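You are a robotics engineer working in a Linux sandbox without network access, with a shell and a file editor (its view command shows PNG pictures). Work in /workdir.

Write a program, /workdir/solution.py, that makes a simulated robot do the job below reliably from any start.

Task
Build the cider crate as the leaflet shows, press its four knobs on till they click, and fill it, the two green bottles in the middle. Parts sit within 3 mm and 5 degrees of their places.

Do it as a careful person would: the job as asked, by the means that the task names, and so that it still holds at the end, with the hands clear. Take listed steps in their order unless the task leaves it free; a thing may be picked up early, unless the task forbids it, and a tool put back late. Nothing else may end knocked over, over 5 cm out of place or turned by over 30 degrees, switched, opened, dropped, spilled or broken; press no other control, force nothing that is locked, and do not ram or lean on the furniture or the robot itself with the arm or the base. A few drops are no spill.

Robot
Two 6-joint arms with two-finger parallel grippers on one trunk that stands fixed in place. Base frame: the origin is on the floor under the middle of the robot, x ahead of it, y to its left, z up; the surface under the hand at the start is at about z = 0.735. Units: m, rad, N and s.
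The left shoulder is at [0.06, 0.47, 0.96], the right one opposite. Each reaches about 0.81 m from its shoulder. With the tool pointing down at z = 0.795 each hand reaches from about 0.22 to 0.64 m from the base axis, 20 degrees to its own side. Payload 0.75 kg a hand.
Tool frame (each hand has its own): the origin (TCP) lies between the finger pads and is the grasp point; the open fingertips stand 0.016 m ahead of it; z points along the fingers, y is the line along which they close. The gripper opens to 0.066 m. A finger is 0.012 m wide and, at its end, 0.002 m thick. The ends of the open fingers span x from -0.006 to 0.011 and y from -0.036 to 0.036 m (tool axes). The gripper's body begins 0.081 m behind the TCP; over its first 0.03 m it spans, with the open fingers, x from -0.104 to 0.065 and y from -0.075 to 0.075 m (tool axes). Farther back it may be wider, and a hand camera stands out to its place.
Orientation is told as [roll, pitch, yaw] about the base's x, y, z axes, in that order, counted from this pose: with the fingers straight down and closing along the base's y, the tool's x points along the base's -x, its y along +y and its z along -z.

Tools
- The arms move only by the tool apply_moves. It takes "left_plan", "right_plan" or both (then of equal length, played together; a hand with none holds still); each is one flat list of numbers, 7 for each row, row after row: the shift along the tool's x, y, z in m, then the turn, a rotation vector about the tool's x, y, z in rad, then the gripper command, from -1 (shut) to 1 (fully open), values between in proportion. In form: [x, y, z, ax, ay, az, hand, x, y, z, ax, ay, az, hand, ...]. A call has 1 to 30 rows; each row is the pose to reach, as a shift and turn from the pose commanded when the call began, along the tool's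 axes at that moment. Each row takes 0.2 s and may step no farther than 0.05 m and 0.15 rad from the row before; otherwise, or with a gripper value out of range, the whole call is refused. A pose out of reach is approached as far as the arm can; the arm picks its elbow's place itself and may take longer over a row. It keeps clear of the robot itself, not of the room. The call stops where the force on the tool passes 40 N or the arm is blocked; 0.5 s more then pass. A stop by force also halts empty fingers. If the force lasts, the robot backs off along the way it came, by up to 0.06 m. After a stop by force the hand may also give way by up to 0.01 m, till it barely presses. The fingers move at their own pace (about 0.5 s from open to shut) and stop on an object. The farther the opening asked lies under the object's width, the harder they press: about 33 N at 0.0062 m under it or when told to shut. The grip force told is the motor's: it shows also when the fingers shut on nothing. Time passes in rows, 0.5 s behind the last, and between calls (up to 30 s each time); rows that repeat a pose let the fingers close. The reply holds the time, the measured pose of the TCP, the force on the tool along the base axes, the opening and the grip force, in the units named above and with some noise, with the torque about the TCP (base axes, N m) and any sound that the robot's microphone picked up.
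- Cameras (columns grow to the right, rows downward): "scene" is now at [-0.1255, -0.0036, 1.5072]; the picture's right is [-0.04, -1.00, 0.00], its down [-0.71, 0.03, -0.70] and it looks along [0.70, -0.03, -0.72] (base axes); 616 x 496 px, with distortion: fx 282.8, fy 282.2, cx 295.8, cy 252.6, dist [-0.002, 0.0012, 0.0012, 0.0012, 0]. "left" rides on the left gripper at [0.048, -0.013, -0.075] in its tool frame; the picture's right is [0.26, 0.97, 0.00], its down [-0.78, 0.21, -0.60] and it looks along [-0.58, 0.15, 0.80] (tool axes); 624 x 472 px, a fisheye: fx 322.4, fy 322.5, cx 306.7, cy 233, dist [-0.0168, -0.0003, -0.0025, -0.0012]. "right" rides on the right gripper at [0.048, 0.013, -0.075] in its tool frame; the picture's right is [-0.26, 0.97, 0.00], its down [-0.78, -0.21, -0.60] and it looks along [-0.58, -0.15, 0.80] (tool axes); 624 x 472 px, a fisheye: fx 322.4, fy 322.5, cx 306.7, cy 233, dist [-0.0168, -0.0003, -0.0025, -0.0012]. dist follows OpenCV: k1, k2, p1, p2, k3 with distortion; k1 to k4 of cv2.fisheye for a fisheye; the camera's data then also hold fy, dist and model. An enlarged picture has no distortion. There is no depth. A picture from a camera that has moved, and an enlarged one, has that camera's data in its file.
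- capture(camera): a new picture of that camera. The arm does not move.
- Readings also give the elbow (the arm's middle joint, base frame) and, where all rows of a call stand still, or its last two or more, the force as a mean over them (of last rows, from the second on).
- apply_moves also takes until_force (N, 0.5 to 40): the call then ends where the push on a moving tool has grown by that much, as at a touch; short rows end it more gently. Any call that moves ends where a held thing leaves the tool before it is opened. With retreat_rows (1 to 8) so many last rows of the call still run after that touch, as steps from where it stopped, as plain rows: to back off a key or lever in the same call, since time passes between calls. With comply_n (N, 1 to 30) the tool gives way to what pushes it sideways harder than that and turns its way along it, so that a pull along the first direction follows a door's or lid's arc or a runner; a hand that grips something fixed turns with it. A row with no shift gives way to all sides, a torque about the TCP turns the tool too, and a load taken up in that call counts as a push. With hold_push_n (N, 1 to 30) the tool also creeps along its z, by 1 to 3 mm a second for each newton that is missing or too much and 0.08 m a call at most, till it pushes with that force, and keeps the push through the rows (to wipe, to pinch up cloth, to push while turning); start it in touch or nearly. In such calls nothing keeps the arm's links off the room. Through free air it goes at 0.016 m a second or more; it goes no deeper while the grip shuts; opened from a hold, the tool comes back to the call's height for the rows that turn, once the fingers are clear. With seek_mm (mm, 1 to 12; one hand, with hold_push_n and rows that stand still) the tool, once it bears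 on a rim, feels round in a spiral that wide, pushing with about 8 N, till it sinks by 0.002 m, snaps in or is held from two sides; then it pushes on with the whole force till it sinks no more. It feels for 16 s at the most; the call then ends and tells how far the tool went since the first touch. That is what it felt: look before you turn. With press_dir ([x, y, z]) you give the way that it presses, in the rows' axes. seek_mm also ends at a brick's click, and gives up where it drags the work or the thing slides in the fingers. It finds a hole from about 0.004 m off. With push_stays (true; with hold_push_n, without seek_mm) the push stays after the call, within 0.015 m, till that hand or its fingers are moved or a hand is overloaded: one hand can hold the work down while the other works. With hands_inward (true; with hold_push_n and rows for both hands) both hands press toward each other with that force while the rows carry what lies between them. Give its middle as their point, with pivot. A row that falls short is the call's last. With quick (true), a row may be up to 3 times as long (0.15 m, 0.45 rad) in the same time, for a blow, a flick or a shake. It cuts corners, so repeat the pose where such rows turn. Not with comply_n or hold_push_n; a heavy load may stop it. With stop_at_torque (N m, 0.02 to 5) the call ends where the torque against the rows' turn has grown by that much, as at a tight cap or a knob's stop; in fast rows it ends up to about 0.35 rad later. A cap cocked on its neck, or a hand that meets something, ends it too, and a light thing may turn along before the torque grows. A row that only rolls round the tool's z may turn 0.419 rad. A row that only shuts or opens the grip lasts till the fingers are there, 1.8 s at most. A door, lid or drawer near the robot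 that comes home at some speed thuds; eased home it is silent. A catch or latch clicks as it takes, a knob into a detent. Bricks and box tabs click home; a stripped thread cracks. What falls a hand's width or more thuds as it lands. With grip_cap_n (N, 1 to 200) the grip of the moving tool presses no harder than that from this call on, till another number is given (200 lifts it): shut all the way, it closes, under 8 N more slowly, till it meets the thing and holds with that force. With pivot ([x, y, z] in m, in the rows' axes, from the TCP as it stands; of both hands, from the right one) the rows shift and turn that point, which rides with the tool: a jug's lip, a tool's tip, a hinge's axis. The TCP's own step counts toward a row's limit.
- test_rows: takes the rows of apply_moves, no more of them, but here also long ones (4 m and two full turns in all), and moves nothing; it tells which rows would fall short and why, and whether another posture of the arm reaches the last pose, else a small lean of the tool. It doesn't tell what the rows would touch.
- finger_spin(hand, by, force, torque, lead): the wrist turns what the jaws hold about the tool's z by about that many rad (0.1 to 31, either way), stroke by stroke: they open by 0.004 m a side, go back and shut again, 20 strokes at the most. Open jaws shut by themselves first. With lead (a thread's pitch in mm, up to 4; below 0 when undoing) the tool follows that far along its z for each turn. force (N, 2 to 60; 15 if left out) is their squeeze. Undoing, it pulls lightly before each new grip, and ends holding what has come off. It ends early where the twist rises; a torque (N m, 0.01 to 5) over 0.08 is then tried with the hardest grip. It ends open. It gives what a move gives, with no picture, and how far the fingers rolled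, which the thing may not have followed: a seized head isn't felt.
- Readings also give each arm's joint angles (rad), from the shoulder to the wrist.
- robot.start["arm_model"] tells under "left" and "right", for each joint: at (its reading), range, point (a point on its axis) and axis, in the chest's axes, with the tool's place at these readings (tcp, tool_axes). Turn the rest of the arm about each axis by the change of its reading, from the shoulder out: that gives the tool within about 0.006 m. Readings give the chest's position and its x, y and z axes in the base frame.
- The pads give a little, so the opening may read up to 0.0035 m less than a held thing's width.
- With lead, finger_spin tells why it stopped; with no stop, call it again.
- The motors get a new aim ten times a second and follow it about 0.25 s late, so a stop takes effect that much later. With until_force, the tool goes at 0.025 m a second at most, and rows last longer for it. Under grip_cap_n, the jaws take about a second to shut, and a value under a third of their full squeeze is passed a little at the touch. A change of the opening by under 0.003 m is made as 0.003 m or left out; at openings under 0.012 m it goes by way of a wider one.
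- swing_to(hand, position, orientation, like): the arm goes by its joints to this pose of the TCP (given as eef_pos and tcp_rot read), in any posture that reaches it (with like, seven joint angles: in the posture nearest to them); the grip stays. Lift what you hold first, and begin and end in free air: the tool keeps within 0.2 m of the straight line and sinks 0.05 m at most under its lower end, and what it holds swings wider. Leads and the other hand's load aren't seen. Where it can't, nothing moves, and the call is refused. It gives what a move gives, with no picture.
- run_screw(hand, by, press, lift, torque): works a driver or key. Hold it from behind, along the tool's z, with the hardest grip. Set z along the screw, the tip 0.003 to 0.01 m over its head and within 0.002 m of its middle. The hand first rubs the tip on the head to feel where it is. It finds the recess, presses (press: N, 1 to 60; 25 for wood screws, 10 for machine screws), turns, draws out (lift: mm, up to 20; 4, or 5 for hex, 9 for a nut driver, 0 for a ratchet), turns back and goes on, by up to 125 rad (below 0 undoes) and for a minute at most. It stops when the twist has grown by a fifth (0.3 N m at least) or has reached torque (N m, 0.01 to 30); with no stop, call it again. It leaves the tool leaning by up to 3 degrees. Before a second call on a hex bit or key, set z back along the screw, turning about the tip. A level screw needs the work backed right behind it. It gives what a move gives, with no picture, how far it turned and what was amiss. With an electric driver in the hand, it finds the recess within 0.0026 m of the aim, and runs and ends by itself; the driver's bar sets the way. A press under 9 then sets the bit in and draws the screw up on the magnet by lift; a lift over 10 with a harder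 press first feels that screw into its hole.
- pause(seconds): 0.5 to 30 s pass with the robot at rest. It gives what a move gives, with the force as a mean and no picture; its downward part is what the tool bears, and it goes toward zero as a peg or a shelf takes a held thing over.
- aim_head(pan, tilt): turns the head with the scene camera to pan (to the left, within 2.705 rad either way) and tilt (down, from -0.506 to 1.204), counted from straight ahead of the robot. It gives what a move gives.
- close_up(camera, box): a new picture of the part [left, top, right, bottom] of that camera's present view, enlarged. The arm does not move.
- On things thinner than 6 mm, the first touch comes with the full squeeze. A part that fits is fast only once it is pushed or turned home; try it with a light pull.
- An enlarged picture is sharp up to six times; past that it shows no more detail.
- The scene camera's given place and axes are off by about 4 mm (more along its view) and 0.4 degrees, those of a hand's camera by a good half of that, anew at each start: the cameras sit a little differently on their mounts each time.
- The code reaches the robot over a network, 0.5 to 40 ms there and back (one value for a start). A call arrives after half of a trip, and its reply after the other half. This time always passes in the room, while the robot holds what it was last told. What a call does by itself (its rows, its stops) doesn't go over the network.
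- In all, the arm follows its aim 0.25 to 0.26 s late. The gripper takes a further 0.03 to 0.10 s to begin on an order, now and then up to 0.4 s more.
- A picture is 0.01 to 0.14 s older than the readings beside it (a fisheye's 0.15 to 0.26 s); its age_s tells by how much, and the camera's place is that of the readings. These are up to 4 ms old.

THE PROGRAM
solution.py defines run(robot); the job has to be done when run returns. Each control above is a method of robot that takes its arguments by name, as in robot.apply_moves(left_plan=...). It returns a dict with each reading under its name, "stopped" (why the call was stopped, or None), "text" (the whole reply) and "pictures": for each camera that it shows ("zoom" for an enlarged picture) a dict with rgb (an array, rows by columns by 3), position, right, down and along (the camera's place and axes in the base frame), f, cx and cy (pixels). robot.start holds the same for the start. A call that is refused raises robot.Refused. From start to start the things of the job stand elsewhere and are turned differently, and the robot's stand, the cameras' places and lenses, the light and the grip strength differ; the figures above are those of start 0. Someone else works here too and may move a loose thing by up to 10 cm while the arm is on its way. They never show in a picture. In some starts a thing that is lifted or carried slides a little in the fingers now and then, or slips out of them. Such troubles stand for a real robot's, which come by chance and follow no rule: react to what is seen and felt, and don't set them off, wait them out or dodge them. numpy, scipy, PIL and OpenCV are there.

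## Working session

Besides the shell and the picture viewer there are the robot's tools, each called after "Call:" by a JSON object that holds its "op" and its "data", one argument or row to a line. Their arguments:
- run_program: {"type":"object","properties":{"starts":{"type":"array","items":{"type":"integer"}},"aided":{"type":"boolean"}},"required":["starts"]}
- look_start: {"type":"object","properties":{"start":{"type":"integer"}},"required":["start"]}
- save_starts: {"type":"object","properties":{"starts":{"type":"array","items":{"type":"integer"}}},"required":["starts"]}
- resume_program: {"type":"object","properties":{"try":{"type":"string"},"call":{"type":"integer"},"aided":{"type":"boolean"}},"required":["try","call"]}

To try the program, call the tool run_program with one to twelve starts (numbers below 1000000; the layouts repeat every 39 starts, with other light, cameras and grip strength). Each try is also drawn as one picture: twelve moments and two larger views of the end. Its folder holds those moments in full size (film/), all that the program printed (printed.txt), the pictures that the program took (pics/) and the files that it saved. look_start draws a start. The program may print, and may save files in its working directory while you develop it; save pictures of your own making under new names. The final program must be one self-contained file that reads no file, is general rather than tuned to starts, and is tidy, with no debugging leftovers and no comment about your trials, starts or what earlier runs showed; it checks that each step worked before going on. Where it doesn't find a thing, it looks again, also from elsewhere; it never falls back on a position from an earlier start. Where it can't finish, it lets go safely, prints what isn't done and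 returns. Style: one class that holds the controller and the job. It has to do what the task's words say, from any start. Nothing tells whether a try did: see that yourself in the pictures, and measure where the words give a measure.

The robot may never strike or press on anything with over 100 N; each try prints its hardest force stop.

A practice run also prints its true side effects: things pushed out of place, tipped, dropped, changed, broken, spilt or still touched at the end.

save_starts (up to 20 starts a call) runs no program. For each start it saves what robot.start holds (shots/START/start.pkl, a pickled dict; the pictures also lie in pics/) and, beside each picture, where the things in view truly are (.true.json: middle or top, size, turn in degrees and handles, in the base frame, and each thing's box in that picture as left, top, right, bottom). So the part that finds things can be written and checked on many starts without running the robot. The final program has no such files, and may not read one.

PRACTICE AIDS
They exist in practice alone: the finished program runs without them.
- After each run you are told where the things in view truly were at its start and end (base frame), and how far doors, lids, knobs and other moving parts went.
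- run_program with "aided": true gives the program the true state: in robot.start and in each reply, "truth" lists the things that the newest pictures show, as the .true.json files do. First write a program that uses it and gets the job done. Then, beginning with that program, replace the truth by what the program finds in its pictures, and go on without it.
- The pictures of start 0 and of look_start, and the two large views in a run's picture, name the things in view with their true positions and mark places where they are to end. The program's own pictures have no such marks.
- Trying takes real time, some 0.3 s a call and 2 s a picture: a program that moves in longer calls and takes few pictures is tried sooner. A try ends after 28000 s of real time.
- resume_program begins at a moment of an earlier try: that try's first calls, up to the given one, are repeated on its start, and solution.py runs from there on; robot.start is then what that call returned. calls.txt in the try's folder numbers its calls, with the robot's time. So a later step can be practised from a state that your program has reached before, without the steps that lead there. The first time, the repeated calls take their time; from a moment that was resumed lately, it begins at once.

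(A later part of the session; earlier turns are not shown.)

```bash
cd /workdir && sed -n 830,1110p src/p5_job.py
```

```text
        if not knob.pressed:
            if sunk > 0.008 and self.setbacks > 1:
                self.forget(knob)
            raise RuntimeError("a knob does not click")
        self.succeed()

    def rub(self, arm, thing, shift):
        """Move the fingertips along while they bear on a thing, and see what has become of it."""
        self.follow(arm, [arm.joints], free=False, push=RUB_PUSH)
        path = sweep(arm, arm.hand.pose, shifted(arm.hand.pose, shift), 0.005)
        self.follow(arm, joints_for(arm, path), free=False, push=RUB_PUSH)
        thing.pose, self.station = shifted(thing.pose, 0.8 * shift), None
        self.move(arm, raised(arm.hand.pose, 0.025))
        self.survey()

    def roll_over(self, slat):
        """Lay a slat that stands on its edge flat, by the brink of its top."""
        x, y, z = slat.shape.high
        arm = self.touch(slat, list(product((-0.3 * x, 0, 0.3 * x), (0.004 - y, y - 0.004), [z])), slat.kind)
        side = np.sign((inverse(slat.pose) @ arm.hand.pose @ TIPS)[1, 3])
        self.rub(arm, slat, 0.025 * side * slat.pose[:3, 1])

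    def drag(self, thing):
        """Draw the crate or a slat over the table, toward where it can be gripped."""
        x, _, z = thing.shape.high
        arm = self.touch(thing, list(product((-0.06, 0, 0.06), (-0.078, 0.078), [FLOOR_TOP]) if thing is self.crate
                                     else product((-0.7 * x, 0, 0.7 * x), [0], [z])))
        headings = about(2, yaw_of(thing.pose) + np.arange(8) * np.pi / 4)[:, :, 0]
        shifts = np.concatenate([0.025 * headings, 0.055 * headings])
        places, ends = shifted(thing.pose, shifts), shifted(arm.hand.pose, shifts)
        maps, points = height_maps(self.others(thing)), carry(thing.pose, skin(thing.shape))
        swept = np.concatenate([points + share * shifts[:, None] for share in (0.5, 1)], 1)
        costs = (self.grip_costs(thing, places, maps).clip(0, 8) + crowding(maps, swept).clip(0, 6) +
                 20 * (read_map(self.table, swept).min(1) < 0.002) + strain(arm, ends, 0.0).clip(0, 20) +
                 crowding(maps, arm_points(arm, raised(ends, 0.002), 0.0)).clip(0, 20) +
                 20 * length(places[:, :2, 3] - (0.42, 0.7 * arm.shoulder[1])))
        self.rub(arm, thing, shifts[costs.argmin()])

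    def arrived(self, way):
        """Enter in the model that a thing has come to the end of its way."""
        thing = way.thing
        thing.moves += 1
        for divider in self.all_of("divider"):
            divider.square = False
        if way.site:
            thing.carrier, thing.site = self.crate, way.site.name if way.final or thing.pressed else None
            thing.seat = inverse(self.crate.pose) @ thing.pose
        ride_along(self.things)

    def inspect(self, way, base, target):
        """See that a thing that was let go is there, and tell its error as a share of what is allowed."""
        thing = way.thing
        beliefs = ([belief(thing, RESTING, base), belief(base, 0.002 * ON_TABLE)] if way.site else
                   [belief(thing, 0.003 * ON_TABLE)])
        fit = self.look(way.arm, beliefs, self.with_riders(self.crate) + [thing] if way.site else [thing])
        heights = np.array(() if thing.kind == "bottle" else (0, 0.012, 0.024))     # at which it may hang
        own = refit(fit, self.with_riders(thing), raised(thing.pose, heights), lambda: [belief(thing, ASKEW)])
        if refuted(own, thing):
            if not way.site and thing is not self.crate:
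                self.forget(thing)
            raise RuntimeError(f"a {thing.kind} is not where it was put")
        off = inverse(base.pose @ target) @ thing.pose
        angle = tilt_of(off) if thing.kind in ROUND else length(turn_of(off))
        return max(length(off[:3, 3]) / SEATED[0], angle / SEATED[1]) * confirmed(own, thing)

    def straighten(self, way, target, shove=None):
        """Grip a part in the crate once more and set it right, after a shove to one side if given."""
        arm, thing, goal = way.arm, way.thing, self.crate.pose @ target
        self.grasp(way)
        if shove is not None:
            self.lower(arm, thing.seat, shifted(goal, shove), LANDING[:2], thing.shape.high[0])
        stops = LANDING + [(-0.001, None)] * (thing.kind != "bottle")
        self.lower(arm, thing.seat, goal, stops, thing.shape.high[0])
        self.release(arm, goal)

    def make_sure(self, way, base, target):
        """Check a thing that was let go, and straighten a part till it sits well."""
        thing, error = way.thing, self.inspect(way, base, target)
        for enough in (0.65, 0.7, 0.75, 0.8, 0.8, 0.8):
            if way.final and error > enough:
                self.straighten(way, target)
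                error = self.inspect(way, base, target)
        way.final &= error < 1 or thing.moves > 3
        if way.final and thing.kind in SLAT_LENGTH:     # its posts hold it truer than it is seen
            thing.pose = base.pose @ target

    def transfer(self, way):
        """Take a thing to its place in the crate, or to a spot on the table."""
        arm, thing = way.arm, way.thing
        base = self.crate if way.site else body_of(None, pose())
        target = inverse(base.pose) @ way.goal
        self.park(self.other(arm))
        if not arm.held:
            self.approach(way)
            self.grasp(way)
            self.lift(arm)
        self.travel(arm, raised(way.goal, max(way.rise, 0.025)) @ inverse(thing.seat))
        self.snapped = False
        self.set_down(way, base, target)
        self.release(arm, base.pose @ target)
        thing.pressed = self.snapped and thing.kind == "knob"
        if thing.kind != "knob" or not way.site:        # on its post, a knob's click is its check
            self.make_sure(way, base, target)
        self.arrived(way)
        if way.final:
            self.succeed()

    def sight(self, divider):
        """Look along a divider from above, measure the bottles, and tell by how much it is turned."""
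        tilts, heights, rolls = np.meshgrid(np.arange(-0.6, 0.7, 0.2), (0.28, 0.32), np.arange(12) * np.pi / 6)
        eyes = raised(pose(axes=about(1, tilts)) @ tool_at(heights[..., None] * UP, rolls), 0.04)
        eyes = eyes @ pose(axes=about(0, -0.35))        # so that it shows beyond the fingertips
        place, maps, options = SITE_NAMED[divider.site].pose, height_maps(self.things), []
        for arm in self.arms.values():
            tools = (self.crate.pose @ place @ eyes @ inverse(arm.mount)).reshape(-1, 4, 4)
            costs = 3 * tilts.ravel() ** 2 + 2 * tilt_of(tools @ pose(axes=DOWN)) ** 2
            options.append((arm, tools, self.effort(arm, KIT["bottle"], tools, costs, 0.0, 0.0, maps)))
        arm, tools, costs = min(options, key=lambda option: option[2].min())
        self.park(self.other(arm))
        arm.grip = FULL_OPENING
        self.travel(arm, tools[costs.argmin()])
        beliefs = [belief(bottle, RESTING, self.crate) for bottle in self.all_of("bottle")]
        fit = self.look(arm, beliefs + [belief(self.crate, 0.002 * ON_TABLE)], self.with_riders(self.crate))
        self.check(fit, [self.crate])
        angle = turn_in_slot(fit.views[0], self.crate.pose @ place, self.others(divider))
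        divider.seat = place @ upright(0, 0, 0, angle)
        return angle

    def square_up(self, divider):
        """See that the filling has not turned a divider or pushed a bottle aside; if it has, set that right.

        A divider is turned back by one of the bottles that it has come nearer to.
        """
        angle, share, ways = self.sight(divider), 0.65 if self.setbacks < 3 else 0.85, []
        askew, culprits = abs(angle) > share * SEATED[1], []
        for bottle in self.all_of("bottle"):
            x, y, _ = (bottle.seat - divider.seat)[:3, 3]
            off = length((bottle.seat - SITE_NAMED[bottle.site].pose)[:2, 3])
            if abs(x) < CELL_X and x * y * angle < 0 if askew else off > (share + 0.15) * SEATED[0]:
                culprits.append(bottle)
                ways += self.ways_in([bottle], [SITE_NAMED[bottle.site]])
        divider.square = not culprits
        way = self.best_way(ways)
        if way:
            target = upright(*way.site.pose[:3, 3], yaw_of(way.thing.seat))
            side = np.sign((divider.seat - target)[0, 3])
            self.park(self.other(way.arm))
            self.approach(way)
            self.straighten(way, target, side * SHOVE * self.crate.pose[:3, 0] if askew else None)
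            self.make_sure(way, self.crate, target)
            self.arrived(way)
        if culprits:
            raise RuntimeError("a divider was askew" if askew else "a bottle was off its place")

    def succeed(self):
        self.setbacks = 0
        for arm in self.arms.values():
            arm.failures = []

    def lodge(self, thing):
        """Enter in the model that a thing has been left in the crate, at the nearest site for its kind."""
        places = [self.crate.pose @ site.pose for site in self.free_sites() if site.kind == thing.kind]
        if places:
            place = min(places, key=lambda place: length((place - thing.pose)[:2, 3]))
            thing.pose = upright(*place[:3, 3], yaw_of(thing.pose))
            thing.carrier, thing.seat = self.crate, inverse(self.crate.pose) @ thing.pose

    def recover(self):
        """After trouble: let go of what is not held well, lift the hands clear and look anew."""
        for arm in self.arms.values():
            thing, arm.trims = arm.held, np.zeros((2, 6))
            arm.failures.append(arm.hand.pose)
            if thing and not self.holds(arm):
                thing.carrier, arm.held, arm.load = None, None, 0.0
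                thing.pose = upright(*thing.pose[:2, 3], TABLE, yaw_of(thing.pose))
                ride_along(self.things)
            self.stay(arm)
            if not arm.held:
                self.set_grip(arm, max(arm.grip, arm.opening + FINGER_ROOM))
            if arm.held:
                self.lift(arm)
            elif arm.hand.pose[2, 3] < TABLE + 0.25:
                self.move(arm, within_reach(arm, raised(arm.hand.pose, 0.05), FARTHEST))
        for thing in self.parts():
            if not thing.carrier and self.over_crate(thing):
                self.lodge(thing)
        self.survey()
        self.station = None

    # ------------------------------------------------------------ the order of work

    def unpressed(self):
        return [knob for knob in self.all_of("knob") if knob.site and not knob.pressed]

    def unsquared(self):
        return [divider for divider in self.all_of("divider") if not divider.square]

    def out_of_reach(self, thing):
        """Whether the crate or a slat lies where no hand can grip it."""
        return (not thing.carrier and thing.kind in ("crate", *SLAT_LENGTH) and
                self.grip_costs(thing, thing.pose[None], height_maps([]))[0] > 6)

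    def advance(self):
        """Do the next single thing that the job needs."""
        self.look_around()
        if self.unpressed():
            self.press(self.unpressed()[0])
            return
        for thing in self.parts():
            if thing.on_edge or self.out_of_reach(thing):
                (self.roll_over if thing.on_edge else self.drag)(thing)
                return
        if not self.open_sites():
            self.square_up(self.unsquared()[0])
            return
        if self.must_move_on():
            self.choose_station(30)
        way = self.next_way()
        if not way:
            raise RuntimeError(f"there is no way to bring a {self.open_sites()[0].kind} to its place")
        self.transfer(way)

    def work(self):
        """Do the job, getting over troubles as they come. Returns what stopped it, if anything."""
        trouble = None
        for _ in range(PATIENCE):
            try:
                if trouble:
                    print("Looking anew:", trouble)
                    self.recover()
                    trouble = None
                elif any(arm.mount is None for arm in self.arms.values()):
                    self.start_up()
                elif self.open_sites() or self.unsquared():
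                    self.advance()
                else:
                    for arm in self.arms.values():
                        self.park(arm)
                    return None
            except Exception as error:
                trouble = error
                self.setbacks += 1
                if self.setbacks > 6:
                    break
        return trouble or "it takes too many moves"

    def let_go(self, arm):
        """Put down what a hand still holds: on a free spot or, failing that, where it is."""
        thing = arm.held
        self.station = self.crate.pose
        with suppress(Exception):
            self.transfer(self.best_way(self.ways_aside(thing)))
        if arm.held:
            stops = [(height, None) for height in np.arange(thing.pose[2, 3] - TABLE, -0.004, -0.004)]
            place = upright(*thing.pose[:2, 3], TABLE, yaw_of(thing.pose))
            self.lower(arm, thing.seat, place, stops, 0.03)
            self.release(arm, place)

    def run(self):
        """Do the job, or as much of it as can be done, and say how it ended."""
        trouble = self.work()
        if not trouble:
            print("The crate is built, its knobs have clicked and it is filled.")
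            return
        for arm in self.arms.values():
            with suppress(Exception):
                if arm.held:
                    self.let_go(arm)
                self.park(arm)
        left = [site.kind for site in self.open_sites()]
        print(f"Stopped: {trouble}. Knobs not pressed home: {len(self.unpressed())}. Not in place:",
              ", ".join(f"{left.count(kind)} x {kind}" for kind in dict.fromkeys(left)) or "nothing")


def run(robot):
    CrateBuilder(robot).run()
```

View /workdir/runs/042_start201/film.png

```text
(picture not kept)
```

```bash
cd /workdir && grep -E "INSPECT|STRAIGHTEN|SIGHT|WAY|TROUBLE" runs/042_start201/log.txt | sed -n '/^\[7[0-9][0-9] /,$p' | cut -c1-130
```

```text
[727 1135s] INSPECT bottle 0.07 [ 0.   0.2 -0. ] [ 0.1 -0.1 -0. ]
[727 1135s] WAY right bottle (6, 0.068, 0.034)  cost 0.0 lean 0 (0.5038 -0.4109 0.7350 yaw 0.0 tilt 0.0) (0.5523 -0.5453 0.7491 ya
[762 1178s] INSPECT bottle 0.07 [-0.1 -0.2 -0.1] [ 0.  0. -0.]
[762 1178s] WAY right bottle (6, 0, -0.034)  cost 0.0 lean 0 (0.4944 -0.2918 0.7350 yaw 0.0 tilt 0.0) (0.5034 -0.6280 0.7491 yaw 1
[793 1219s] INSPECT bottle 0.44 [-1.1  0.8  0. ] [-0.1  0.1 -0. ]
[793 1219s] WAY right bottle (6, 0, 0.034)  cost 5.6 lean 52 (0.7193 -0.2875 0.7350 yaw 0.2 tilt 0.0) (0.4864 -0.5621 0.7491 yaw -
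[827 1272s] INSPECT bottle 0.66 [-1.2 -1.6  0.1] [ 0.  -0.1 -0. ]
[827 1272s] STRAIGHTEN 
[843 1291s] INSPECT bottle 1.19 [-3.3 -1.4  0.5] [ 0.1 -0.  -0. ]
[843 1291s] STRAIGHTEN 
[860 1309s] INSPECT bottle 1.12 [-3.2  0.8  0.4] [ 0.  -0.1  0. ]
[860 1309s] STRAIGHTEN 
[877 1328s] INSPECT bottle 0.84 [ 0.9 -2.4  0.3] [ 0.1 -0.   0. ]
[877 1328s] STRAIGHTEN 
[894 1346s] INSPECT bottle 0.74 [-2.2 -0.5  0.2] [ 0.1 -0.1  0. ]
[894 1346s] WAY right bottle (6, -0.068, -0.034)  cost 0.4 lean 30 (0.6015 -0.2669 0.7350 yaw -0.0 tilt 0.0) (0.4375 -0.6447 0.749
[927 1392s] INSPECT bottle 0.61 [ 0.1 -1.8  0.4] [-0.  0.  0.]
[927 1392s] WAY right bottle (6, -0.068, 0.034)  cost 0.7 lean 38 (0.5902 -0.1826 0.7350 yaw -0.0 tilt 0.0) (0.4206 -0.5789 0.7491
[959 1438s] INSPECT bottle 0.39 [ 0.1 -1.1  0.3] [ 0.1  0.  -0. ]
[962 1442s] SIGHT (0, 0.034, 0) 0.0
[965 1445s] SIGHT (0, -0.034, 0) 2.5
[968 1450s] STRAIGHTEN 
[980 1462s] INSPECT bottle 0.31 [-0.6  0.6  0.3] [ 0.  -0.1 -0. ]
[980 1462s] TROUBLE RuntimeError('a bottle was off its place') 
[992 1476s] SIGHT (0, 0.034, 0) 0.5
[995 1480s] SIGHT (0, -0.034, 0) 2.5
[998 1483s] STRAIGHTEN 
[1010 1496s] INSPECT bottle 0.19 [ 0.4 -0.4  0. ] [0.1 0.  0.1]
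[1010 1496s] TROUBLE RuntimeError('a bottle was off its place') 
[1023 1513s] SIGHT (0, 0.034, 0) -1.5
[1026 1516s] SIGHT (0, -0.034, 0) 2.0
```

Call:
{"op": "run_program", "data": {
  "starts": [212,213,214,215,216,217,218,219,220,221,222,223],
  "aided": true
}}

```text
start 212: the program ran to its end; ended at 1280 s after 887 calls; force stops 0; side effects: none; picture: runs/043_start212/film.png
truly, at the start (base frame, m): crate floor middle [0.495, 0.029, 0.785], turned -94.0 degrees; short slat middle [0.492, 0.202, 0.744], turned 176.0 degrees; long slat middle [0.298, 0.236, 0.744], turned 88.0 degrees; short slat middle [0.489, 0.258, 0.744], turned 8.0 degrees; long slat middle [0.354, 0.275, 0.744], turned -85.0 degrees; short slat middle [0.484, 0.459, 0.744], turned -8.0 degrees; long slat middle [0.273, -0.038, 0.744], turned -86.0 degrees; short slat middle [0.656, 0.383, 0.744], turned 15.0 degrees; long slat middle [0.363, 0.013, 0.744], turned -87.0 degrees; cross divider middle [0.34, -0.18, 0.773], turned 0.0 degrees; cross divider middle [0.34, -0.23, 0.773], turned 0.0 degrees; stubby cider bottle middle [0.555, -0.215, 0.82], turned -68.0 degrees; stubby apple juice bottle middle [0.45, -0.29, 0.82], turned -95.0 degrees; stubby cider bottle middle [0.441, -0.413, 0.82], turned -162.0 degrees; stubby cider bottle middle [0.659, -0.282, 0.82], turned 18.0 degrees; stubby apple juice bottle middle [0.57, -0.295, 0.82], turned -90.0 degrees
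truly, at the end (base frame, m): crate floor middle [0.382, 0.009, 0.785], turned 13.0 degrees; short slat middle [0.489, 0.035, 0.794], turned 103.0 degrees; long slat middle [0.365, 0.083, 0.776], turned -167.0 degrees; short slat middle [0.489, 0.034, 0.758], turned 103.0 degrees; long slat middle [0.365, 0.083, 0.812], turned 13.0 degrees; short slat middle [0.274, -0.017, 0.758], turned -77.0 degrees; long slat middle [0.4, -0.066, 0.812], turned -167.0 degrees; short slat middle [0.274, -0.017, 0.794], turned -77.0 degrees; long slat middle [0.4, -0.066, 0.776], turned 13.0 degrees; cross divider middle [0.349, 0.001, 0.779], turned 105.0 degrees; cross divider middle [0.415, 0.016, 0.779], turned 104.0 degrees; stubby cider bottle middle [0.442, 0.057, 0.834], turned -9.0 degrees; stubby apple juice bottle middle [0.375, 0.041, 0.834], turned -97.0 degrees; stubby cider bottle middle [0.457, -0.008, 0.834], turned -163.0 degrees; stubby cider bottle middle [0.325, -0.039, 0.834], turned 15.0 degrees; stubby apple juice bottle middle [0.39, -0.025, 0.834], turned -61.0 degrees
Looking anew: the left arm was stopped: stopped in row 4 (left hand): the held thing left the tool; the commanded pose is now the measured one
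Looking anew: a long is not where it was
Looking anew: a bottle was off its place
The crate is built, its knobs have clicked and it is filled.
real 1999 s, in calls 1783 s; open sites 0

start 213: the program ran to its end; ended at 1353 s after 881 calls; force stops 0; side effects: none; picture: runs/043_start213/film.png
truly, at the start (base frame, m): crate floor middle [0.487, -0.068, 0.785], turned -93.0 degrees; short slat middle [0.539, 0.174, 0.744], turned 158.0 degrees; long slat middle [0.279, 0.266, 0.744], turned 81.0 degrees; short slat middle [0.529, 0.098, 0.744], turned 179.0 degrees; long slat middle [0.385, 0.268, 0.744], turned -88.0 degrees; short slat middle [0.532, 0.4, 0.744], turned -145.0 degrees; long slat middle [0.272, -0.006, 0.744], turned -84.0 degrees; short slat middle [0.554, 0.276, 0.744], turned -13.0 degrees; long slat middle [0.35, -0.034, 0.744], turned -84.0 degrees; cross divider middle [0.34, -0.23, 0.773], turned 0.0 degrees; cross divider middle [0.34, -0.28, 0.773], turned 0.0 degrees; stubby cider bottle middle [0.518, -0.262, 0.82], turned -121.0 degrees; stubby apple juice bottle middle [0.469, -0.352, 0.82], turned -100.0 degrees; stubby cider bottle middle [0.444, -0.473, 0.82], turned -51.0 degrees; stubby cider bottle middle [0.776, -0.36, 0.82], turned 34.0 degrees; stubby apple juice bottle middle [0.557, -0.358, 0.82], turned -95.0 degrees
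truly, at the end (base frame, m): crate floor middle [0.419, -0.661, 0.785], turned -180.0 degrees; short slat middle [0.529, -0.66, 0.794], turned -89.0 degrees; long slat middle [0.42, -0.738, 0.812], turned 0.0 degrees; short slat middle [0.309, -0.662, 0.758], turned 91.0 degrees; long slat middle [0.418, -0.585, 0.812], turned -180.0 degrees; short slat middle [0.529, -0.66, 0.758], turned 90.0 degrees; long slat middle [0.418, -0.585, 0.776], turned -180.0 degrees; short slat middle [0.309, -0.662, 0.794], turned 90.0 degrees; long slat middle [0.42, -0.738, 0.776], turned -180.0 degrees; cross divider middle [0.385, -0.662, 0.779], turned -89.0 degrees; cross divider middle [0.453, -0.661, 0.779], turned -90.0 degrees; stubby cider bottle middle [0.488, -0.694, 0.834], turned -120.0 degrees; stubby apple juice bottle middle [0.419, -0.696, 0.834], turned -99.0 degrees; stubby cider bottle middle [0.486, -0.628, 0.834], turned -50.0 degrees; stubby cider bottle middle [0.351, -0.628, 0.834], turned -70.0 degrees; stubby apple juice bottle middle [0.417, -0.627, 0.834], turned -95.0 degrees
Looking anew: a short is not where it was
Looking anew: a bottle was off its place
The crate is built, its knobs have clicked and it is filled.
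real 2019 s, in calls 1793 s; open sites 0

start 214: the program ran to its end; ended at 1226 s after 848 calls; force stops 0; side effects: none; picture: runs/043_start214/film.png
truly, at the start (base frame, m): crate floor middle [0.531, -0.084, 0.785], turned -100.0 degrees; short slat middle [0.553, 0.1, 0.744], turned 1.0 degrees; long slat middle [0.275, 0.169, 0.744], turned 88.0 degrees; short slat middle [0.522, 0.162, 0.744], turned 3.0 degrees; long slat middle [0.356, 0.197, 0.744], turned -91.0 degrees; short slat middle [0.591, 0.238, 0.744], turned 17.0 degrees; long slat middle [0.295, -0.111, 0.744], turned -83.0 degrees; short slat middle [0.563, 0.379, 0.744], turned -50.0 degrees; long slat middle [0.377, -0.073, 0.744], turned -98.0 degrees; cross divider middle [0.34, -0.28, 0.773], turned 0.0 degrees; cross divider middle [0.34, -0.33, 0.773], turned 0.0 degrees; stubby cider bottle middle [0.557, -0.304, 0.82], turned -82.0 degrees; stubby apple juice bottle middle [0.468, -0.391, 0.82], turned 124.0 degrees; stubby cider bottle middle [0.459, -0.499, 0.82], turned -90.0 degrees; stubby cider bottle middle [0.657, -0.39, 0.82], turned -132.0 degrees; stubby apple juice bottle middle [0.557, -0.393, 0.82], turned -94.0 degrees
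truly, at the end (base frame, m): crate floor middle [0.399, -0.694, 0.785], turned -166.0 degrees; short slat middle [0.292, -0.721, 0.758], turned -76.0 degrees; long slat middle [0.418, -0.768, 0.812], turned 14.0 degrees; short slat middle [0.506, -0.666, 0.758], turned -76.0 degrees; long slat middle [0.38, -0.62, 0.812], turned -166.0 degrees; short slat middle [0.507, -0.667, 0.794], turned 104.0 degrees; long slat middle [0.418, -0.767, 0.776], turned -166.0 degrees; short slat middle [0.292, -0.721, 0.794], turned 104.0 degrees; long slat middle [0.381, -0.62, 0.776], turned -166.0 degrees; cross divider middle [0.366, -0.703, 0.779], turned -76.0 degrees; cross divider middle [0.432, -0.686, 0.779], turned -75.0 degrees; stubby cider bottle middle [0.342, -0.743, 0.834], turned -67.0 degrees; stubby apple juice bottle middle [0.409, -0.725, 0.834], turned 140.0 degrees; stubby cider bottle middle [0.474, -0.709, 0.834], turned -75.0 degrees; stubby cider bottle middle [0.326, -0.677, 0.834], turned 153.0 degrees; stubby apple juice bottle middle [0.389, -0.661, 0.834], turned -80.0 degrees
Looking anew: a bottle was off its place
Looking anew: a bottle was off its place
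The crate is built, its knobs have clicked and it is filled.
real 1869 s, in calls 1657 s; open sites 0

start 215: the program ran to its end; ended at 1316 s after 827 calls; force stops 0; side effects: none; picture: runs/043_start215/film.png
truly, at the start (base frame, m): crate floor middle [0.51, -0.09, 0.785], turned -74.0 degrees; short slat middle [0.559, 0.095, 0.744], turned -5.0 degrees; long slat middle [0.419, 0.35, 0.744], turned -178.0 degrees; short slat middle [0.565, 0.143, 0.744], turned -2.0 degrees; long slat middle [0.351, 0.177, 0.744], turned -91.0 degrees; short slat middle [0.586, 0.215, 0.744], turned 7.0 degrees; long slat middle [0.275, -0.045, 0.744], turned -91.0 degrees; short slat middle [0.614, 0.288, 0.744], turned -11.0 degrees; long slat middle [0.345, -0.107, 0.744], turned -82.0 degrees; cross divider middle [0.34, -0.28, 0.773], turned 0.0 degrees; cross divider middle [0.34, -0.33, 0.773], turned 0.0 degrees; stubby cider bottle middle [0.466, -0.302, 0.82], turned -122.0 degrees; stubby apple juice bottle middle [0.486, -0.407, 0.82], turned -78.0 degrees; stubby cider bottle middle [0.451, -0.513, 0.82], turned -100.0 degrees; stubby cider bottle middle [0.735, -0.373, 0.82], turned -100.0 degrees; stubby apple juice bottle middle [0.611, -0.313, 0.82], turned -73.0 degrees
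truly, at the end (base frame, m): crate floor middle [0.392, -0.696, 0.785], turned 180.0 degrees; short slat middle [0.281, -0.696, 0.758], turned 90.0 degrees; long slat middle [0.391, -0.62, 0.812], turned 0.0 degrees; short slat middle [0.502, -0.696, 0.794], turned 90.0 degrees; long slat middle [0.391, -0.772, 0.812], turned 180.0 degrees; short slat middle [0.501, -0.696, 0.758], turned -90.0 degrees; long slat middle [0.391, -0.772, 0.776], turned 180.0 degrees; short slat middle [0.281, -0.696, 0.794], turned 90.0 degrees; long slat middle [0.392, -0.62, 0.776], turned 180.0 degrees; cross divider middle [0.426, -0.697, 0.779], turned -91.0 degrees; cross divider middle [0.357, -0.696, 0.779], turned -90.0 degrees; stubby cider bottle middle [0.46, -0.731, 0.834], turned 118.0 degrees; stubby apple juice bottle middle [0.391, -0.729, 0.834], turned 147.0 degrees; stubby cider bottle middle [0.46, -0.662, 0.834], turned 136.0 degrees; stubby cider bottle middle [0.324, -0.662, 0.834], turned 169.0 degrees; stubby apple juice bottle middle [0.39, -0.662, 0.834], turned -163.0 degrees
Looking anew: the right arm was stopped: stopped in row 5 (right hand): the held thing left the tool; the commanded pose is now the measured one
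Looking anew: the left arm was stopped: stopped in row 5 (left hand): the held thing left the tool; the commanded pose is now the measured one
The crate is built, its knobs have clicked and it is filled.
real 1886 s, in calls 1660 s; open sites 0

start 216: the program ran to its end; ended at 1339 s after 943 calls; force stops 0; side effects: none; picture: runs/043_start216/film.png
truly, at the start (base frame, m): crate floor middle [0.494, 0.028, 0.785], turned 101.0 degrees; short slat middle [0.434, 0.278, 0.744], turned 85.0 degrees; long slat middle [0.295, 0.356, 0.744], turned -89.0 degrees; short slat middle [0.654, 0.306, 0.744], turned -176.0 degrees; long slat middle [0.342, 0.365, 0.744], turned -88.0 degrees; short slat middle [0.529, 0.498, 0.744], turned -169.0 degrees; long slat middle [0.294, 0.062, 0.744], turned -94.0 degrees; short slat middle [0.592, 0.386, 0.744], turned -3.0 degrees; long slat middle [0.343, 0.087, 0.744], turned -90.0 degrees; cross divider middle [0.34, -0.13, 0.773], turned 0.0 degrees; cross divider middle [0.34, -0.18, 0.773], turned 0.0 degrees; stubby cider bottle middle [0.486, -0.165, 0.82], turned 177.0 degrees; stubby apple juice bottle middle [0.442, -0.244, 0.82], turned -103.0 degrees; stubby cider bottle middle [0.438, -0.346, 0.82], turned 158.0 degrees; stubby cider bottle middle [0.57, -0.155, 0.82], turned -90.0 degrees; stubby apple juice bottle middle [0.527, -0.246, 0.82], turned 10.0 degrees
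truly, at the end (base frame, m): crate floor middle [0.371, 0.025, 0.785], turned 179.0 degrees; short slat middle [0.261, 0.026, 0.758], turned 89.0 degrees; long slat middle [0.371, 0.101, 0.812], turned -1.0 degrees; short slat middle [0.481, 0.023, 0.794], turned 89.0 degrees; long slat middle [0.372, 0.101, 0.776], turned -1.0 degrees; short slat middle [0.481, 0.024, 0.758], turned -91.0 degrees; long slat middle [0.37, -0.052, 0.812], turned 179.0 degrees; short slat middle [0.26, 0.025, 0.794], turned -91.0 degrees; long slat middle [0.37, -0.052, 0.776], turned 179.0 degrees; cross divider middle [0.405, 0.024, 0.779], turned 92.0 degrees; cross divider middle [0.337, 0.025, 0.779], turned 87.0 degrees; stubby cider bottle middle [0.442, -0.01, 0.834], turned -138.0 degrees; stubby apple juice bottle middle [0.372, -0.01, 0.834], turned -15.0 degrees; stubby cider bottle middle [0.305, 0.06, 0.834], turned 159.0 degrees; stubby cider bottle middle [0.304, -0.008, 0.834], turned -91.0 degrees; stubby apple juice bottle middle [0.373, 0.059, 0.834], turned 9.0 degrees
Looking anew: a bottle does not go down
The crate is built, its knobs have clicked and it is filled.
real 2177 s, in calls 1967 s; open sites 0

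start 217: the program ran to its end; ended at 1467 s after 983 calls; force stops 0; side effects: none; picture: runs/043_start217/film.png
truly, at the start (base frame, m): crate floor middle [0.574, 0.175, 0.785], turned -97.0 degrees; short slat middle [0.562, 0.342, 0.744], turned -2.0 degrees; long slat middle [0.33, 0.438, 0.744], turned 98.0 degrees; short slat middle [0.557, 0.404, 0.744], turned 0.0 degrees; long slat middle [0.418, 0.423, 0.744], turned -84.0 degrees; short slat middle [0.602, 0.451, 0.744], turned 174.0 degrees; long slat middle [0.325, 0.16, 0.744], turned -83.0 degrees; short slat middle [0.589, 0.618, 0.744], turned 70.0 degrees; long slat middle [0.408, 0.151, 0.744], turned -86.0 degrees; cross divider middle [0.39, -0.03, 0.773], turned 0.0 degrees; cross divider middle [0.39, -0.08, 0.773], turned 0.0 degrees; stubby cider bottle middle [0.521, -0.03, 0.82], turned -146.0 degrees; stubby apple juice bottle middle [0.464, -0.15, 0.82], turned -166.0 degrees; stubby cider bottle middle [0.485, -0.255, 0.82], turned 169.0 degrees; stubby cider bottle middle [0.631, -0.052, 0.82], turned -29.0 degrees; stubby apple juice bottle middle [0.663, -0.137, 0.82], turned -98.0 degrees
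truly, at the end (base frame, m): crate floor middle [0.4, 0.129, 0.785], turned -2.0 degrees; short slat middle [0.289, 0.132, 0.758], turned -92.0 degrees; long slat middle [0.398, 0.052, 0.812], turned 178.0 degrees; short slat middle [0.289, 0.131, 0.794], turned -92.0 degrees; long slat middle [0.402, 0.205, 0.812], turned -1.0 degrees; short slat middle [0.51, 0.126, 0.794], turned 88.0 degrees; long slat middle [0.402, 0.205, 0.776], turned -1.0 degrees; short slat middle [0.51, 0.126, 0.758], turned -92.0 degrees; long slat middle [0.397, 0.052, 0.776], turned -1.0 degrees; cross divider middle [0.434, 0.127, 0.779], turned -92.0 degrees; cross divider middle [0.366, 0.13, 0.779], turned 89.0 degrees; stubby cider bottle middle [0.331, 0.164, 0.834], turned 150.0 degrees; stubby apple juice bottle middle [0.401, 0.161, 0.834], turned 13.0 degrees; stubby cider bottle middle [0.466, 0.094, 0.834], turned -27.0 degrees; stubby cider bottle middle [0.331, 0.096, 0.834], turned -12.0 degrees; stubby apple juice bottle middle [0.399, 0.096, 0.834], turned 171.0 degrees
The crate is built, its knobs have clicked and it is filled.
real 2162 s, in calls 1960 s; open sites 0

start 218: the program ran to its end; ended at 1316 s after 884 calls; force stops 0; side effects: none; picture: runs/043_start218/film.png
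truly, at the start (base frame, m): crate floor middle [0.507, 0.105, 0.785], turned -86.0 degrees; short slat middle [0.475, 0.282, 0.744], turned 11.0 degrees; long slat middle [0.302, 0.422, 0.744], turned -86.0 degrees; short slat middle [0.503, 0.356, 0.744], turned 8.0 degrees; long slat middle [0.352, 0.376, 0.744], turned -90.0 degrees; short slat middle [0.551, 0.423, 0.744], turned 2.0 degrees; long slat middle [0.297, 0.114, 0.744], turned -95.0 degrees; short slat middle [0.497, 0.567, 0.744], turned 135.0 degrees; long slat middle [0.365, 0.114, 0.744], turned -86.0 degrees; cross divider middle [0.34, -0.08, 0.773], turned 0.0 degrees; cross divider middle [0.34, -0.13, 0.773], turned 0.0 degrees; stubby cider bottle middle [0.562, -0.081, 0.82], turned -78.0 degrees; stubby apple juice bottle middle [0.467, -0.108, 0.82], turned 1.0 degrees; stubby cider bottle middle [0.442, -0.237, 0.82], turned 152.0 degrees; stubby cider bottle middle [0.685, -0.174, 0.82], turned -122.0 degrees; stubby apple juice bottle middle [0.579, -0.177, 0.82], turned 1.0 degrees
truly, at the end (base frame, m): crate floor middle [0.361, 0.08, 0.785], turned -2.0 degrees; short slat middle [0.25, 0.084, 0.794], turned -92.0 degrees; long slat middle [0.358, 0.003, 0.812], turned 178.0 degrees; short slat middle [0.25, 0.083, 0.758], turned -92.0 degrees; long slat middle [0.363, 0.156, 0.812], turned -2.0 degrees; short slat middle [0.471, 0.075, 0.758], turned 88.0 degrees; long slat middle [0.358, 0.004, 0.776], turned 178.0 degrees; short slat middle [0.471, 0.076, 0.794], turned 88.0 degrees; long slat middle [0.364, 0.156, 0.776], turned -2.0 degrees; cross divider middle [0.395, 0.079, 0.779], turned 88.0 degrees; cross divider middle [0.327, 0.081, 0.779], turned 88.0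 degrees; stubby cider bottle middle [0.427, 0.044, 0.834], turned -67.0 degrees; stubby apple juice bottle middle [0.362, 0.114, 0.834], turned 76.0 degrees; stubby cider bottle middle [0.431, 0.111, 0.834], turned -90.0 degrees; stubby cider bottle middle [0.291, 0.048, 0.834], turned -124.0 degrees; stubby apple juice bottle middle [0.358, 0.046, 0.834], turned -2.0 degrees
Looking anew: the right arm was stopped: stopped in row 9 (right hand): the held thing left the tool; the commanded pose is now the measured one
Looking anew: a bottle was off its place
The crate is built, its knobs have clicked and it is filled.
real 2031 s, in calls 1791 s; open sites 0

start 219: the program ran to its end; ended at 1571 s after 1005 calls; force stops 0; side effects: none; picture: runs/043_start219/film.png
truly, at the start (base frame, m): crate floor middle [0.522, -0.015, 0.785], turned -86.0 degrees; short slat middle [0.52, 0.2, 0.744], turned 0.0 degrees; long slat middle [0.333, 0.324, 0.744], turned 77.0 degrees; short slat middle [0.502, 0.251, 0.744], turned -169.0 degrees; long slat middle [0.498, 0.163, 0.744], turned 0.0 degrees; short slat middle [0.744, 0.277, 0.744], turned 20.0 degrees; long slat middle [0.296, 0.032, 0.744], turned -98.0 degrees; short slat middle [0.499, 0.4, 0.744], turned 155.0 degrees; long slat middle [0.376, -0.005, 0.744], turned -84.0 degrees; cross divider middle [0.34, -0.18, 0.773], turned 0.0 degrees; cross divider middle [0.34, -0.23, 0.773], turned 0.0 degrees; stubby cider bottle middle [0.486, -0.2, 0.82], turned -119.0 degrees; stubby apple juice bottle middle [0.465, -0.301, 0.82], turned -92.0 degrees; stubby cider bottle middle [0.484, -0.381, 0.82], turned -89.0 degrees; stubby cider bottle middle [0.603, -0.208, 0.82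], turned -78.0 degrees; stubby apple juice bottle middle [0.574, -0.303, 0.82], turned -97.0 degrees
truly, at the end (base frame, m): crate floor middle [0.36, -0.031, 0.785], turned 0.0 degrees; short slat middle [0.47, -0.031, 0.794], turned -90.0 degrees; long slat middle [0.36, 0.045, 0.776], turned -180.0 degrees; short slat middle [0.249, -0.032, 0.794], turned 90.0 degrees; long slat middle [0.359, 0.046, 0.812], turned 0.0 degrees; short slat middle [0.469, -0.031, 0.758], turned -90.0 degrees; long slat middle [0.359, -0.108, 0.776], turned -180.0 degrees; short slat middle [0.249, -0.031, 0.758], turned 90.0 degrees; long slat middle [0.359, -0.107, 0.812], turned -180.0 degrees; cross divider middle [0.393, -0.031, 0.779], turned 91.0 degrees; cross divider middle [0.325, -0.032, 0.779], turned 90.0 degrees; stubby cider bottle middle [0.429, 0.002, 0.834], turned -90.0 degrees; stubby apple juice bottle middle [0.36, 0.004, 0.834], turned -47.0 degrees; stubby cider bottle middle [0.428, -0.065, 0.834], turned -73.0 degrees; stubby cider bottle middle [0.29, 0.003, 0.834], turned -77.0 degrees; stubby apple juice bottle middle [0.359, -0.066, 0.834], turned -98.0 degrees
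Looking anew: the fingers did not get down round a crate
Looking anew: a long is not where it was
Looking anew: the left arm was stopped: stopped in row 19 (left hand): the held thing left the tool; the commanded pose is now the measured one
Looking anew: the left arm was stopped: stopped in row 6 (left hand): the held thing left the tool; the commanded pose is now the measured one
Looking anew: a bottle was off its place
The crate is built, its knobs have clicked and it is filled.
real 2287 s, in calls 1957 s; open sites 0

start 220: the program ran to its end; ended at 1492 s after 962 calls; force stops 0; side effects: none; picture: runs/043_start220/film.png
truly, at the start (base frame, m): crate floor middle [0.586, 0.073, 0.785], turned -79.0 degrees; short slat middle [0.54, 0.265, 0.744], turned 2.0 degrees; long slat middle [0.339, 0.374, 0.744], turned -90.0 degrees; short slat middle [0.57, 0.306, 0.744], turned 0.0 degrees; long slat middle [0.415, 0.366, 0.744], turned -95.0 degrees; short slat middle [0.581, 0.359, 0.744], turned -2.0 degrees; long slat middle [0.363, 0.076, 0.744], turned -88.0 degrees; short slat middle [0.495, 0.514, 0.744], turned 102.0 degrees; long slat middle [0.42, 0.066, 0.744], turned -83.0 degrees; cross divider middle [0.39, -0.13, 0.773], turned 0.0 degrees; cross divider middle [0.39, -0.18, 0.773], turned 0.0 degrees; stubby cider bottle middle [0.529, -0.162, 0.82], turned -95.0 degrees; stubby apple juice bottle middle [0.552, -0.25, 0.82], turned -78.0 degrees; stubby cider bottle middle [0.452, -0.371, 0.82], turned -63.0 degrees; stubby cider bottle middle [0.646, -0.132, 0.82], turned -73.0 degrees; stubby apple juice bottle middle [0.731, -0.216, 0.82], turned -77.0 degrees
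truly, at the end (base frame, m): crate floor middle [0.386, 0.082, 0.785], turned -90.0 degrees; short slat middle [0.385, -0.029, 0.758], turned 0.0 degrees; long slat middle [0.462, 0.081, 0.812], turned -90.0 degrees; short slat middle [0.386, 0.192, 0.794], turned 0.0 degrees; long slat middle [0.309, 0.081, 0.776], turned -90.0 degrees; short slat middle [0.385, -0.029, 0.794], turned 0.0 degrees; long slat middle [0.309, 0.082, 0.812], turned -90.0 degrees; short slat middle [0.386, 0.192, 0.758], turned 0.0 degrees; long slat middle [0.462, 0.082, 0.776], turned -90.0 degrees; cross divider middle [0.386, 0.115, 0.779], turned 0.0 degrees; cross divider middle [0.386, 0.048, 0.779], turned 0.0 degrees; stubby cider bottle middle [0.351, 0.148, 0.834], turned -83.0 degrees; stubby apple juice bottle middle [0.419, 0.083, 0.834], turned -17.0 degrees; stubby cider bottle middle [0.418, 0.15, 0.834], turned -78.0 degrees; stubby cider bottle middle [0.352, 0.013, 0.834], turned -109.0 degrees; stubby apple juice bottle middle [0.35, 0.08, 0.834], turned -8.0 degrees
Looking anew: a long is not where it was
Looking anew: a bottle is not where it was
Looking anew: the right arm was stopped: stopped in row 6 (right hand): the held thing left the tool; the commanded pose is now the measured one
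The crate is built, its knobs have clicked and it is filled.
real 2325 s, in calls 2037 s; open sites 0

start 221: the program ran to its end; ended at 1172 s after 809 calls; force stops 0; side effects: none; picture: runs/043_start221/film.png
truly, at the start (base frame, m): crate floor middle [0.527, 0.115, 0.785], turned -85.0 degrees; short slat middle [0.52, 0.3, 0.744], turned 0.0 degrees; long slat middle [0.291, 0.415, 0.744], turned -82.0 degrees; short slat middle [0.555, 0.354, 0.744], turned 179.0 degrees; long slat middle [0.38, 0.407, 0.744], turned -94.0 degrees; short slat middle [0.517, 0.401, 0.744], turned 2.0 degrees; long slat middle [0.284, 0.139, 0.744], turned -95.0 degrees; short slat middle [0.582, 0.575, 0.744], turned -117.0 degrees; long slat middle [0.369, 0.114, 0.744], turned -95.0 degrees; cross divider middle [0.34, -0.08, 0.773], turned 0.0 degrees; cross divider middle [0.34, -0.13, 0.773], turned 0.0 degrees; stubby cider bottle middle [0.472, -0.098, 0.82], turned -89.0 degrees; stubby apple juice bottle middle [0.438, -0.191, 0.82], turned -73.0 degrees; stubby cider bottle middle [0.459, -0.3, 0.82], turned -75.0 degrees; stubby cider bottle middle [0.546, -0.071, 0.82], turned -90.0 degrees; stubby apple juice bottle middle [0.645, -0.213, 0.82], turned -100.0 degrees
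truly, at the end (base frame, m): crate floor middle [0.365, 0.075, 0.785], turned -1.0 degrees; short slat middle [0.476, 0.074, 0.758], turned 89.0 degrees; long slat middle [0.365, -0.002, 0.812], turned 179.0 degrees; short slat middle [0.255, 0.076, 0.794], turned 89.0 degrees; long slat middle [0.364, -0.002, 0.776], turned -1.0 degrees; short slat middle [0.476, 0.073, 0.794], turned -91.0 degrees; long slat middle [0.366, 0.151, 0.776], turned -1.0 degrees; short slat middle [0.255, 0.077, 0.758], turned 89.0 degrees; long slat middle [0.366, 0.151, 0.812], turned -1.0 degrees; cross divider middle [0.4, 0.075, 0.779], turned 89.0 degrees; cross divider middle [0.332, 0.076, 0.779], turned 90.0 degrees; stubby cider bottle middle [0.434, 0.04, 0.834], turned -46.0 degrees; stubby apple juice bottle middle [0.365, 0.11, 0.834], turned -14.0 degrees; stubby cider bottle middle [0.297, 0.111, 0.834], turned -46.0 degrees; stubby cider bottle middle [0.297, 0.042, 0.834], turned -47.0 degrees; stubby apple juice bottle middle [0.364, 0.041, 0.834], turned -102.0 degrees
The crate is built, its knobs have clicked and it is filled.
real 1835 s, in calls 1615 s; open sites 0

start 222: the program ran to its end; ended at 1224 s after 809 calls; force stops 0; side effects: none; picture: runs/043_start222/film.png
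truly, at the start (base frame, m): crate floor middle [0.536, -0.029, 0.785], turned -89.0 degrees; short slat middle [0.546, 0.154, 0.744], turned 7.0 degrees; long slat middle [0.319, 0.237, 0.744], turned -85.0 degrees; short slat middle [0.594, 0.203, 0.744], turned 1.0 degrees; long slat middle [0.389, 0.269, 0.744], turned -88.0 degrees; short slat middle [0.517, 0.291, 0.744], turned -7.0 degrees; long slat middle [0.334, -0.06, 0.744], turned -87.0 degrees; short slat middle [0.613, 0.378, 0.744], turned -21.0 degrees; long slat middle [0.388, -0.064, 0.744], turned -91.0 degrees; cross divider middle [0.39, -0.23, 0.773], turned 0.0 degrees; cross divider middle [0.39, -0.28, 0.773], turned 0.0 degrees; stubby cider bottle middle [0.571, -0.237, 0.82], turned -101.0 degrees; stubby apple juice bottle middle [0.541, -0.338, 0.82], turned -80.0 degrees; stubby cider bottle middle [0.437, -0.405, 0.82], turned 12.0 degrees; stubby cider bottle middle [0.698, -0.365, 0.82], turned 90.0 degrees; stubby apple juice bottle middle [0.657, -0.257, 0.82], turned -80.0 degrees
truly, at the end (base frame, m): crate floor middle [0.433, -0.625, 0.785], turned -150.0 degrees; short slat middle [0.529, -0.57, 0.758], turned -60.0 degrees; long slat middle [0.472, -0.691, 0.812], turned -150.0 degrees; short slat middle [0.338, -0.681, 0.758], turned -60.0 degrees; long slat middle [0.394, -0.559, 0.812], turned -150.0 degrees; short slat middle [0.529, -0.569, 0.794], turned 120.0 degrees; long slat middle [0.395, -0.558, 0.776], turned -150.0 degrees; short slat middle [0.338, -0.68, 0.794], turned 120.0 degrees; long slat middle [0.471, -0.691, 0.776], turned -150.0 degrees; cross divider middle [0.463, -0.608, 0.779], turned -60.0 degrees; cross divider middle [0.404,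 -0.642, 0.779], turned -60.0 degrees; stubby cider bottle middle [0.392, -0.689, 0.834], turned -161.0 degrees; stubby apple juice bottle middle [0.45, -0.653, 0.834], turned 160.0 degrees; stubby cider bottle middle [0.51, -0.62, 0.834], turned -90.0 degrees; stubby cider bottle middle [0.356, -0.63, 0.834], turned 91.0 degrees; stubby apple juice bottle middle [0.416, -0.597, 0.834], turned -159.0 degrees
The crate is built, its knobs have clicked and it is filled.
real 1792 s, in calls 1587 s; open sites 0

start 223: the program ran to its end; ended at 1288 s after 857 calls; force stops 0; side effects: none; picture: runs/043_start223/film.png
truly, at the start (base frame, m): crate floor middle [0.506, 0.044, 0.785], turned -90.0 degrees; short slat middle [0.493, 0.246, 0.744], turned 1.0 degrees; long slat middle [0.298, 0.303, 0.744], turned -84.0 degrees; short slat middle [0.546, 0.496, 0.744], turned -8.0 degrees; long slat middle [0.354, 0.288, 0.744], turned -92.0 degrees; short slat middle [0.559, 0.316, 0.744], turned 180.0 degrees; long slat middle [0.268, 0.02, 0.744], turned -91.0 degrees; short slat middle [0.524, 0.395, 0.744], turned -1.0 degrees; long slat middle [0.375, -0.015, 0.744], turned -86.0 degrees; cross divider middle [0.34, -0.18, 0.773], turned 0.0 degrees; cross divider middle [0.34, -0.23, 0.773], turned 0.0 degrees; stubby cider bottle middle [0.492, -0.208, 0.82], turned -75.0 degrees; stubby apple juice bottle middle [0.425, -0.299, 0.82], turned -93.0 degrees; stubby cider bottle middle [0.447, -0.405, 0.82], turned 59.0 degrees; stubby cider bottle middle [0.574, -0.214, 0.82], turned 81.0 degrees; stubby apple juice bottle middle [0.715, -0.269, 0.82], turned -70.0 degrees
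truly, at the end (base frame, m): crate floor middle [0.375, 0.023, 0.785], turned -2.0 degrees; short slat middle [0.264, 0.026, 0.794], turned -92.0 degrees; long slat middle [0.377, 0.099, 0.812], turned -2.0 degrees; short slat middle [0.485, 0.018, 0.794], turned -92.0 degrees; long slat middle [0.378, 0.099, 0.776], turned -2.0 degrees; short slat middle [0.264, 0.026, 0.758], turned 88.0 degrees; long slat middle [0.372, -0.054, 0.812], turned 178.0 degrees; short slat middle [0.485, 0.018, 0.758], turned 88.0 degrees; long slat middle [0.373, -0.054, 0.776], turned 178.0 degrees; cross divider middle [0.409, 0.021, 0.779], turned 88.0 degrees; cross divider middle [0.341, 0.023, 0.779], turned 88.0 degrees; stubby cider bottle middle [0.445, 0.054, 0.834], turned 44.0 degrees; stubby apple juice bottle middle [0.375, 0.057, 0.834], turned -19.0 degrees; stubby cider bottle middle [0.309, 0.057, 0.834], turned 57.0 degrees; stubby cider bottle middle [0.307, -0.01, 0.834], turned 78.0 degrees; stubby apple juice bottle middle [0.375, -0.013, 0.834], turned 4.0 degrees
Looking anew: the left arm has no way to [0.5 0.1 0.9]
The crate is built, its knobs have clicked and it is filled.
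real 1901 s, in calls 1689 s; open sites 0
```

```bash
cd /workdir && python dev/tr.py 'runs/043_*' | cut -c1-230; grep -E "TROUBLE" runs/043_*/log.txt | grep -v -E "not where it was|left the tool|off its place" | cut -c1-170; cat dev/tr.py
```

```text
start212 116:A0° 146:B0° 868:A2° | (1.3 -0.7) (1.3 0.6) (0.4 -1.2) (0.1 -0.9) (1.7 0.1)
start213 68:B0° 100:A0° | (-1.0 -1.0) (1.0 1.0) (0.0 1.0) (2.0 -0.0) (0.0 1.0)
start214 67:B0° 97:A0° | (-1.1 -1.3) (-2.2 -1.5) (-0.8 -0.2) (1.7 -0.4) (-1.3 -0.2)
start215 69:A-1° 99:B0° | (0.0 1.0) (0.0 0.0) (1.0 -1.0) (2.0 0.0) (0.0 0.0)
start216 110:B0° 139:A0° 719:B-4° 767:A3° 931:B-2° | (-1.4 -0.0) (-3.6 -0.2) (-1.4 0.2) (-1.6 1.0) (-1.6 0.2)
start217 110:B0° 144:A0° 574:A2° 884:A0° | (0.2 -1.4) (-0.1 -2.0) (-0.8 1.3) (-2.2 -1.4) (0.2 1.0)
start218 110:A0° 139:B0° | (-0.8 -0.4) (0.9 -0.6) (-0.2 0.0) (-0.8 0.3) (-1.8 -0.1)
start219 119:B0° 150:A0° | (1.0 -1.0) (0.0 1.0) (0.0 0.0) (-2.0 0.0) (-1.0 -1.0)
start220 126:A0° 160:B0° 707:B-2° 845:B0° | (1.0 -0.0) (0.0 -2.0) (2.0 -1.0) (-1.0 -1.0) (2.0 -2.0)
start221 115:A0° 145:B0° | (0.6 -0.2) (-0.6 1.0) (1.6 0.2) (-0.6 0.8) (-0.4 -0.0)
start222 75:A0° 105:B0° | (-1.2 0.2) (-0.7 -1.3) (-0.5 0.9) (0.7 1.3) (1.2 -0.2)
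start223 114:B0° 144:A1° | (1.2 -1.4) (0.9 -0.6) (-1.2 -0.0) (0.9 -2.3) (1.3 -2.0)
runs/043_start216/log.txt:[843 1197s] TROUBLE RuntimeError('a bottle does not go down') 
runs/043_start219/log.txt:[23 72s] TROUBLE RuntimeError('the fingers did not get down round a crate') 
runs/043_start223/log.txt:[186 309s] TROUBLE RuntimeError('the left arm has no way to [0.5 0.1 0.9]') 
"truth of dividers and bottles in the crate's frame over an aided run"
import sys,pickle,glob,os,numpy as np
for d in sorted(glob.glob(sys.argv[1])):
    last={}; out=[]; B={}
    for f in sorted(glob.glob(d+'/truth_*.pkl')):
        T=pickle.load(open(f,'rb')); n=int(f[-8:-4]); c=[t for t in T if t['name']=='crate floor']
        if not c: continue
        c=c[0]; a=np.radians(c['yaw']); R=np.array([[np.cos(a),-np.sin(a)],[np.sin(a),np.cos(a)]])
        for t in T:
            p=1e3*np.subtract(t['centre'],c['centre']); x,y=p[:2]@R
            if 'divider' in t['name'] and abs(abs(x)-34)<12 and abs(y)<12 and p[2]<10:
                v=(round((t['yaw']-c['yaw'])%180-90),round(p[2]+6)); k=x>0
                if k not in last or abs(v[0]-last[k][0])>1 or abs(v[1]-last[k][1])>1: out.append('%d:%s%d°%s'%(n,'AB'[int(k)],v[0],'' if abs(v[1])<2 else ' z%d'%v[1])); last[k]=v
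            if 'bottle' in t['name'] and abs(x)<90 and abs(y)<50 and p[2]<55:
                k=(round(x/68),int(np.sign(y))); B[k]='(%.1f %.1f%s)'%(x-68*k[0],y-34*k[1],' t%d'%t['tilt'] if t['tilt'] else '')
    print(d[-8:],' '.join(out),'|',' '.join(B.values()))
```

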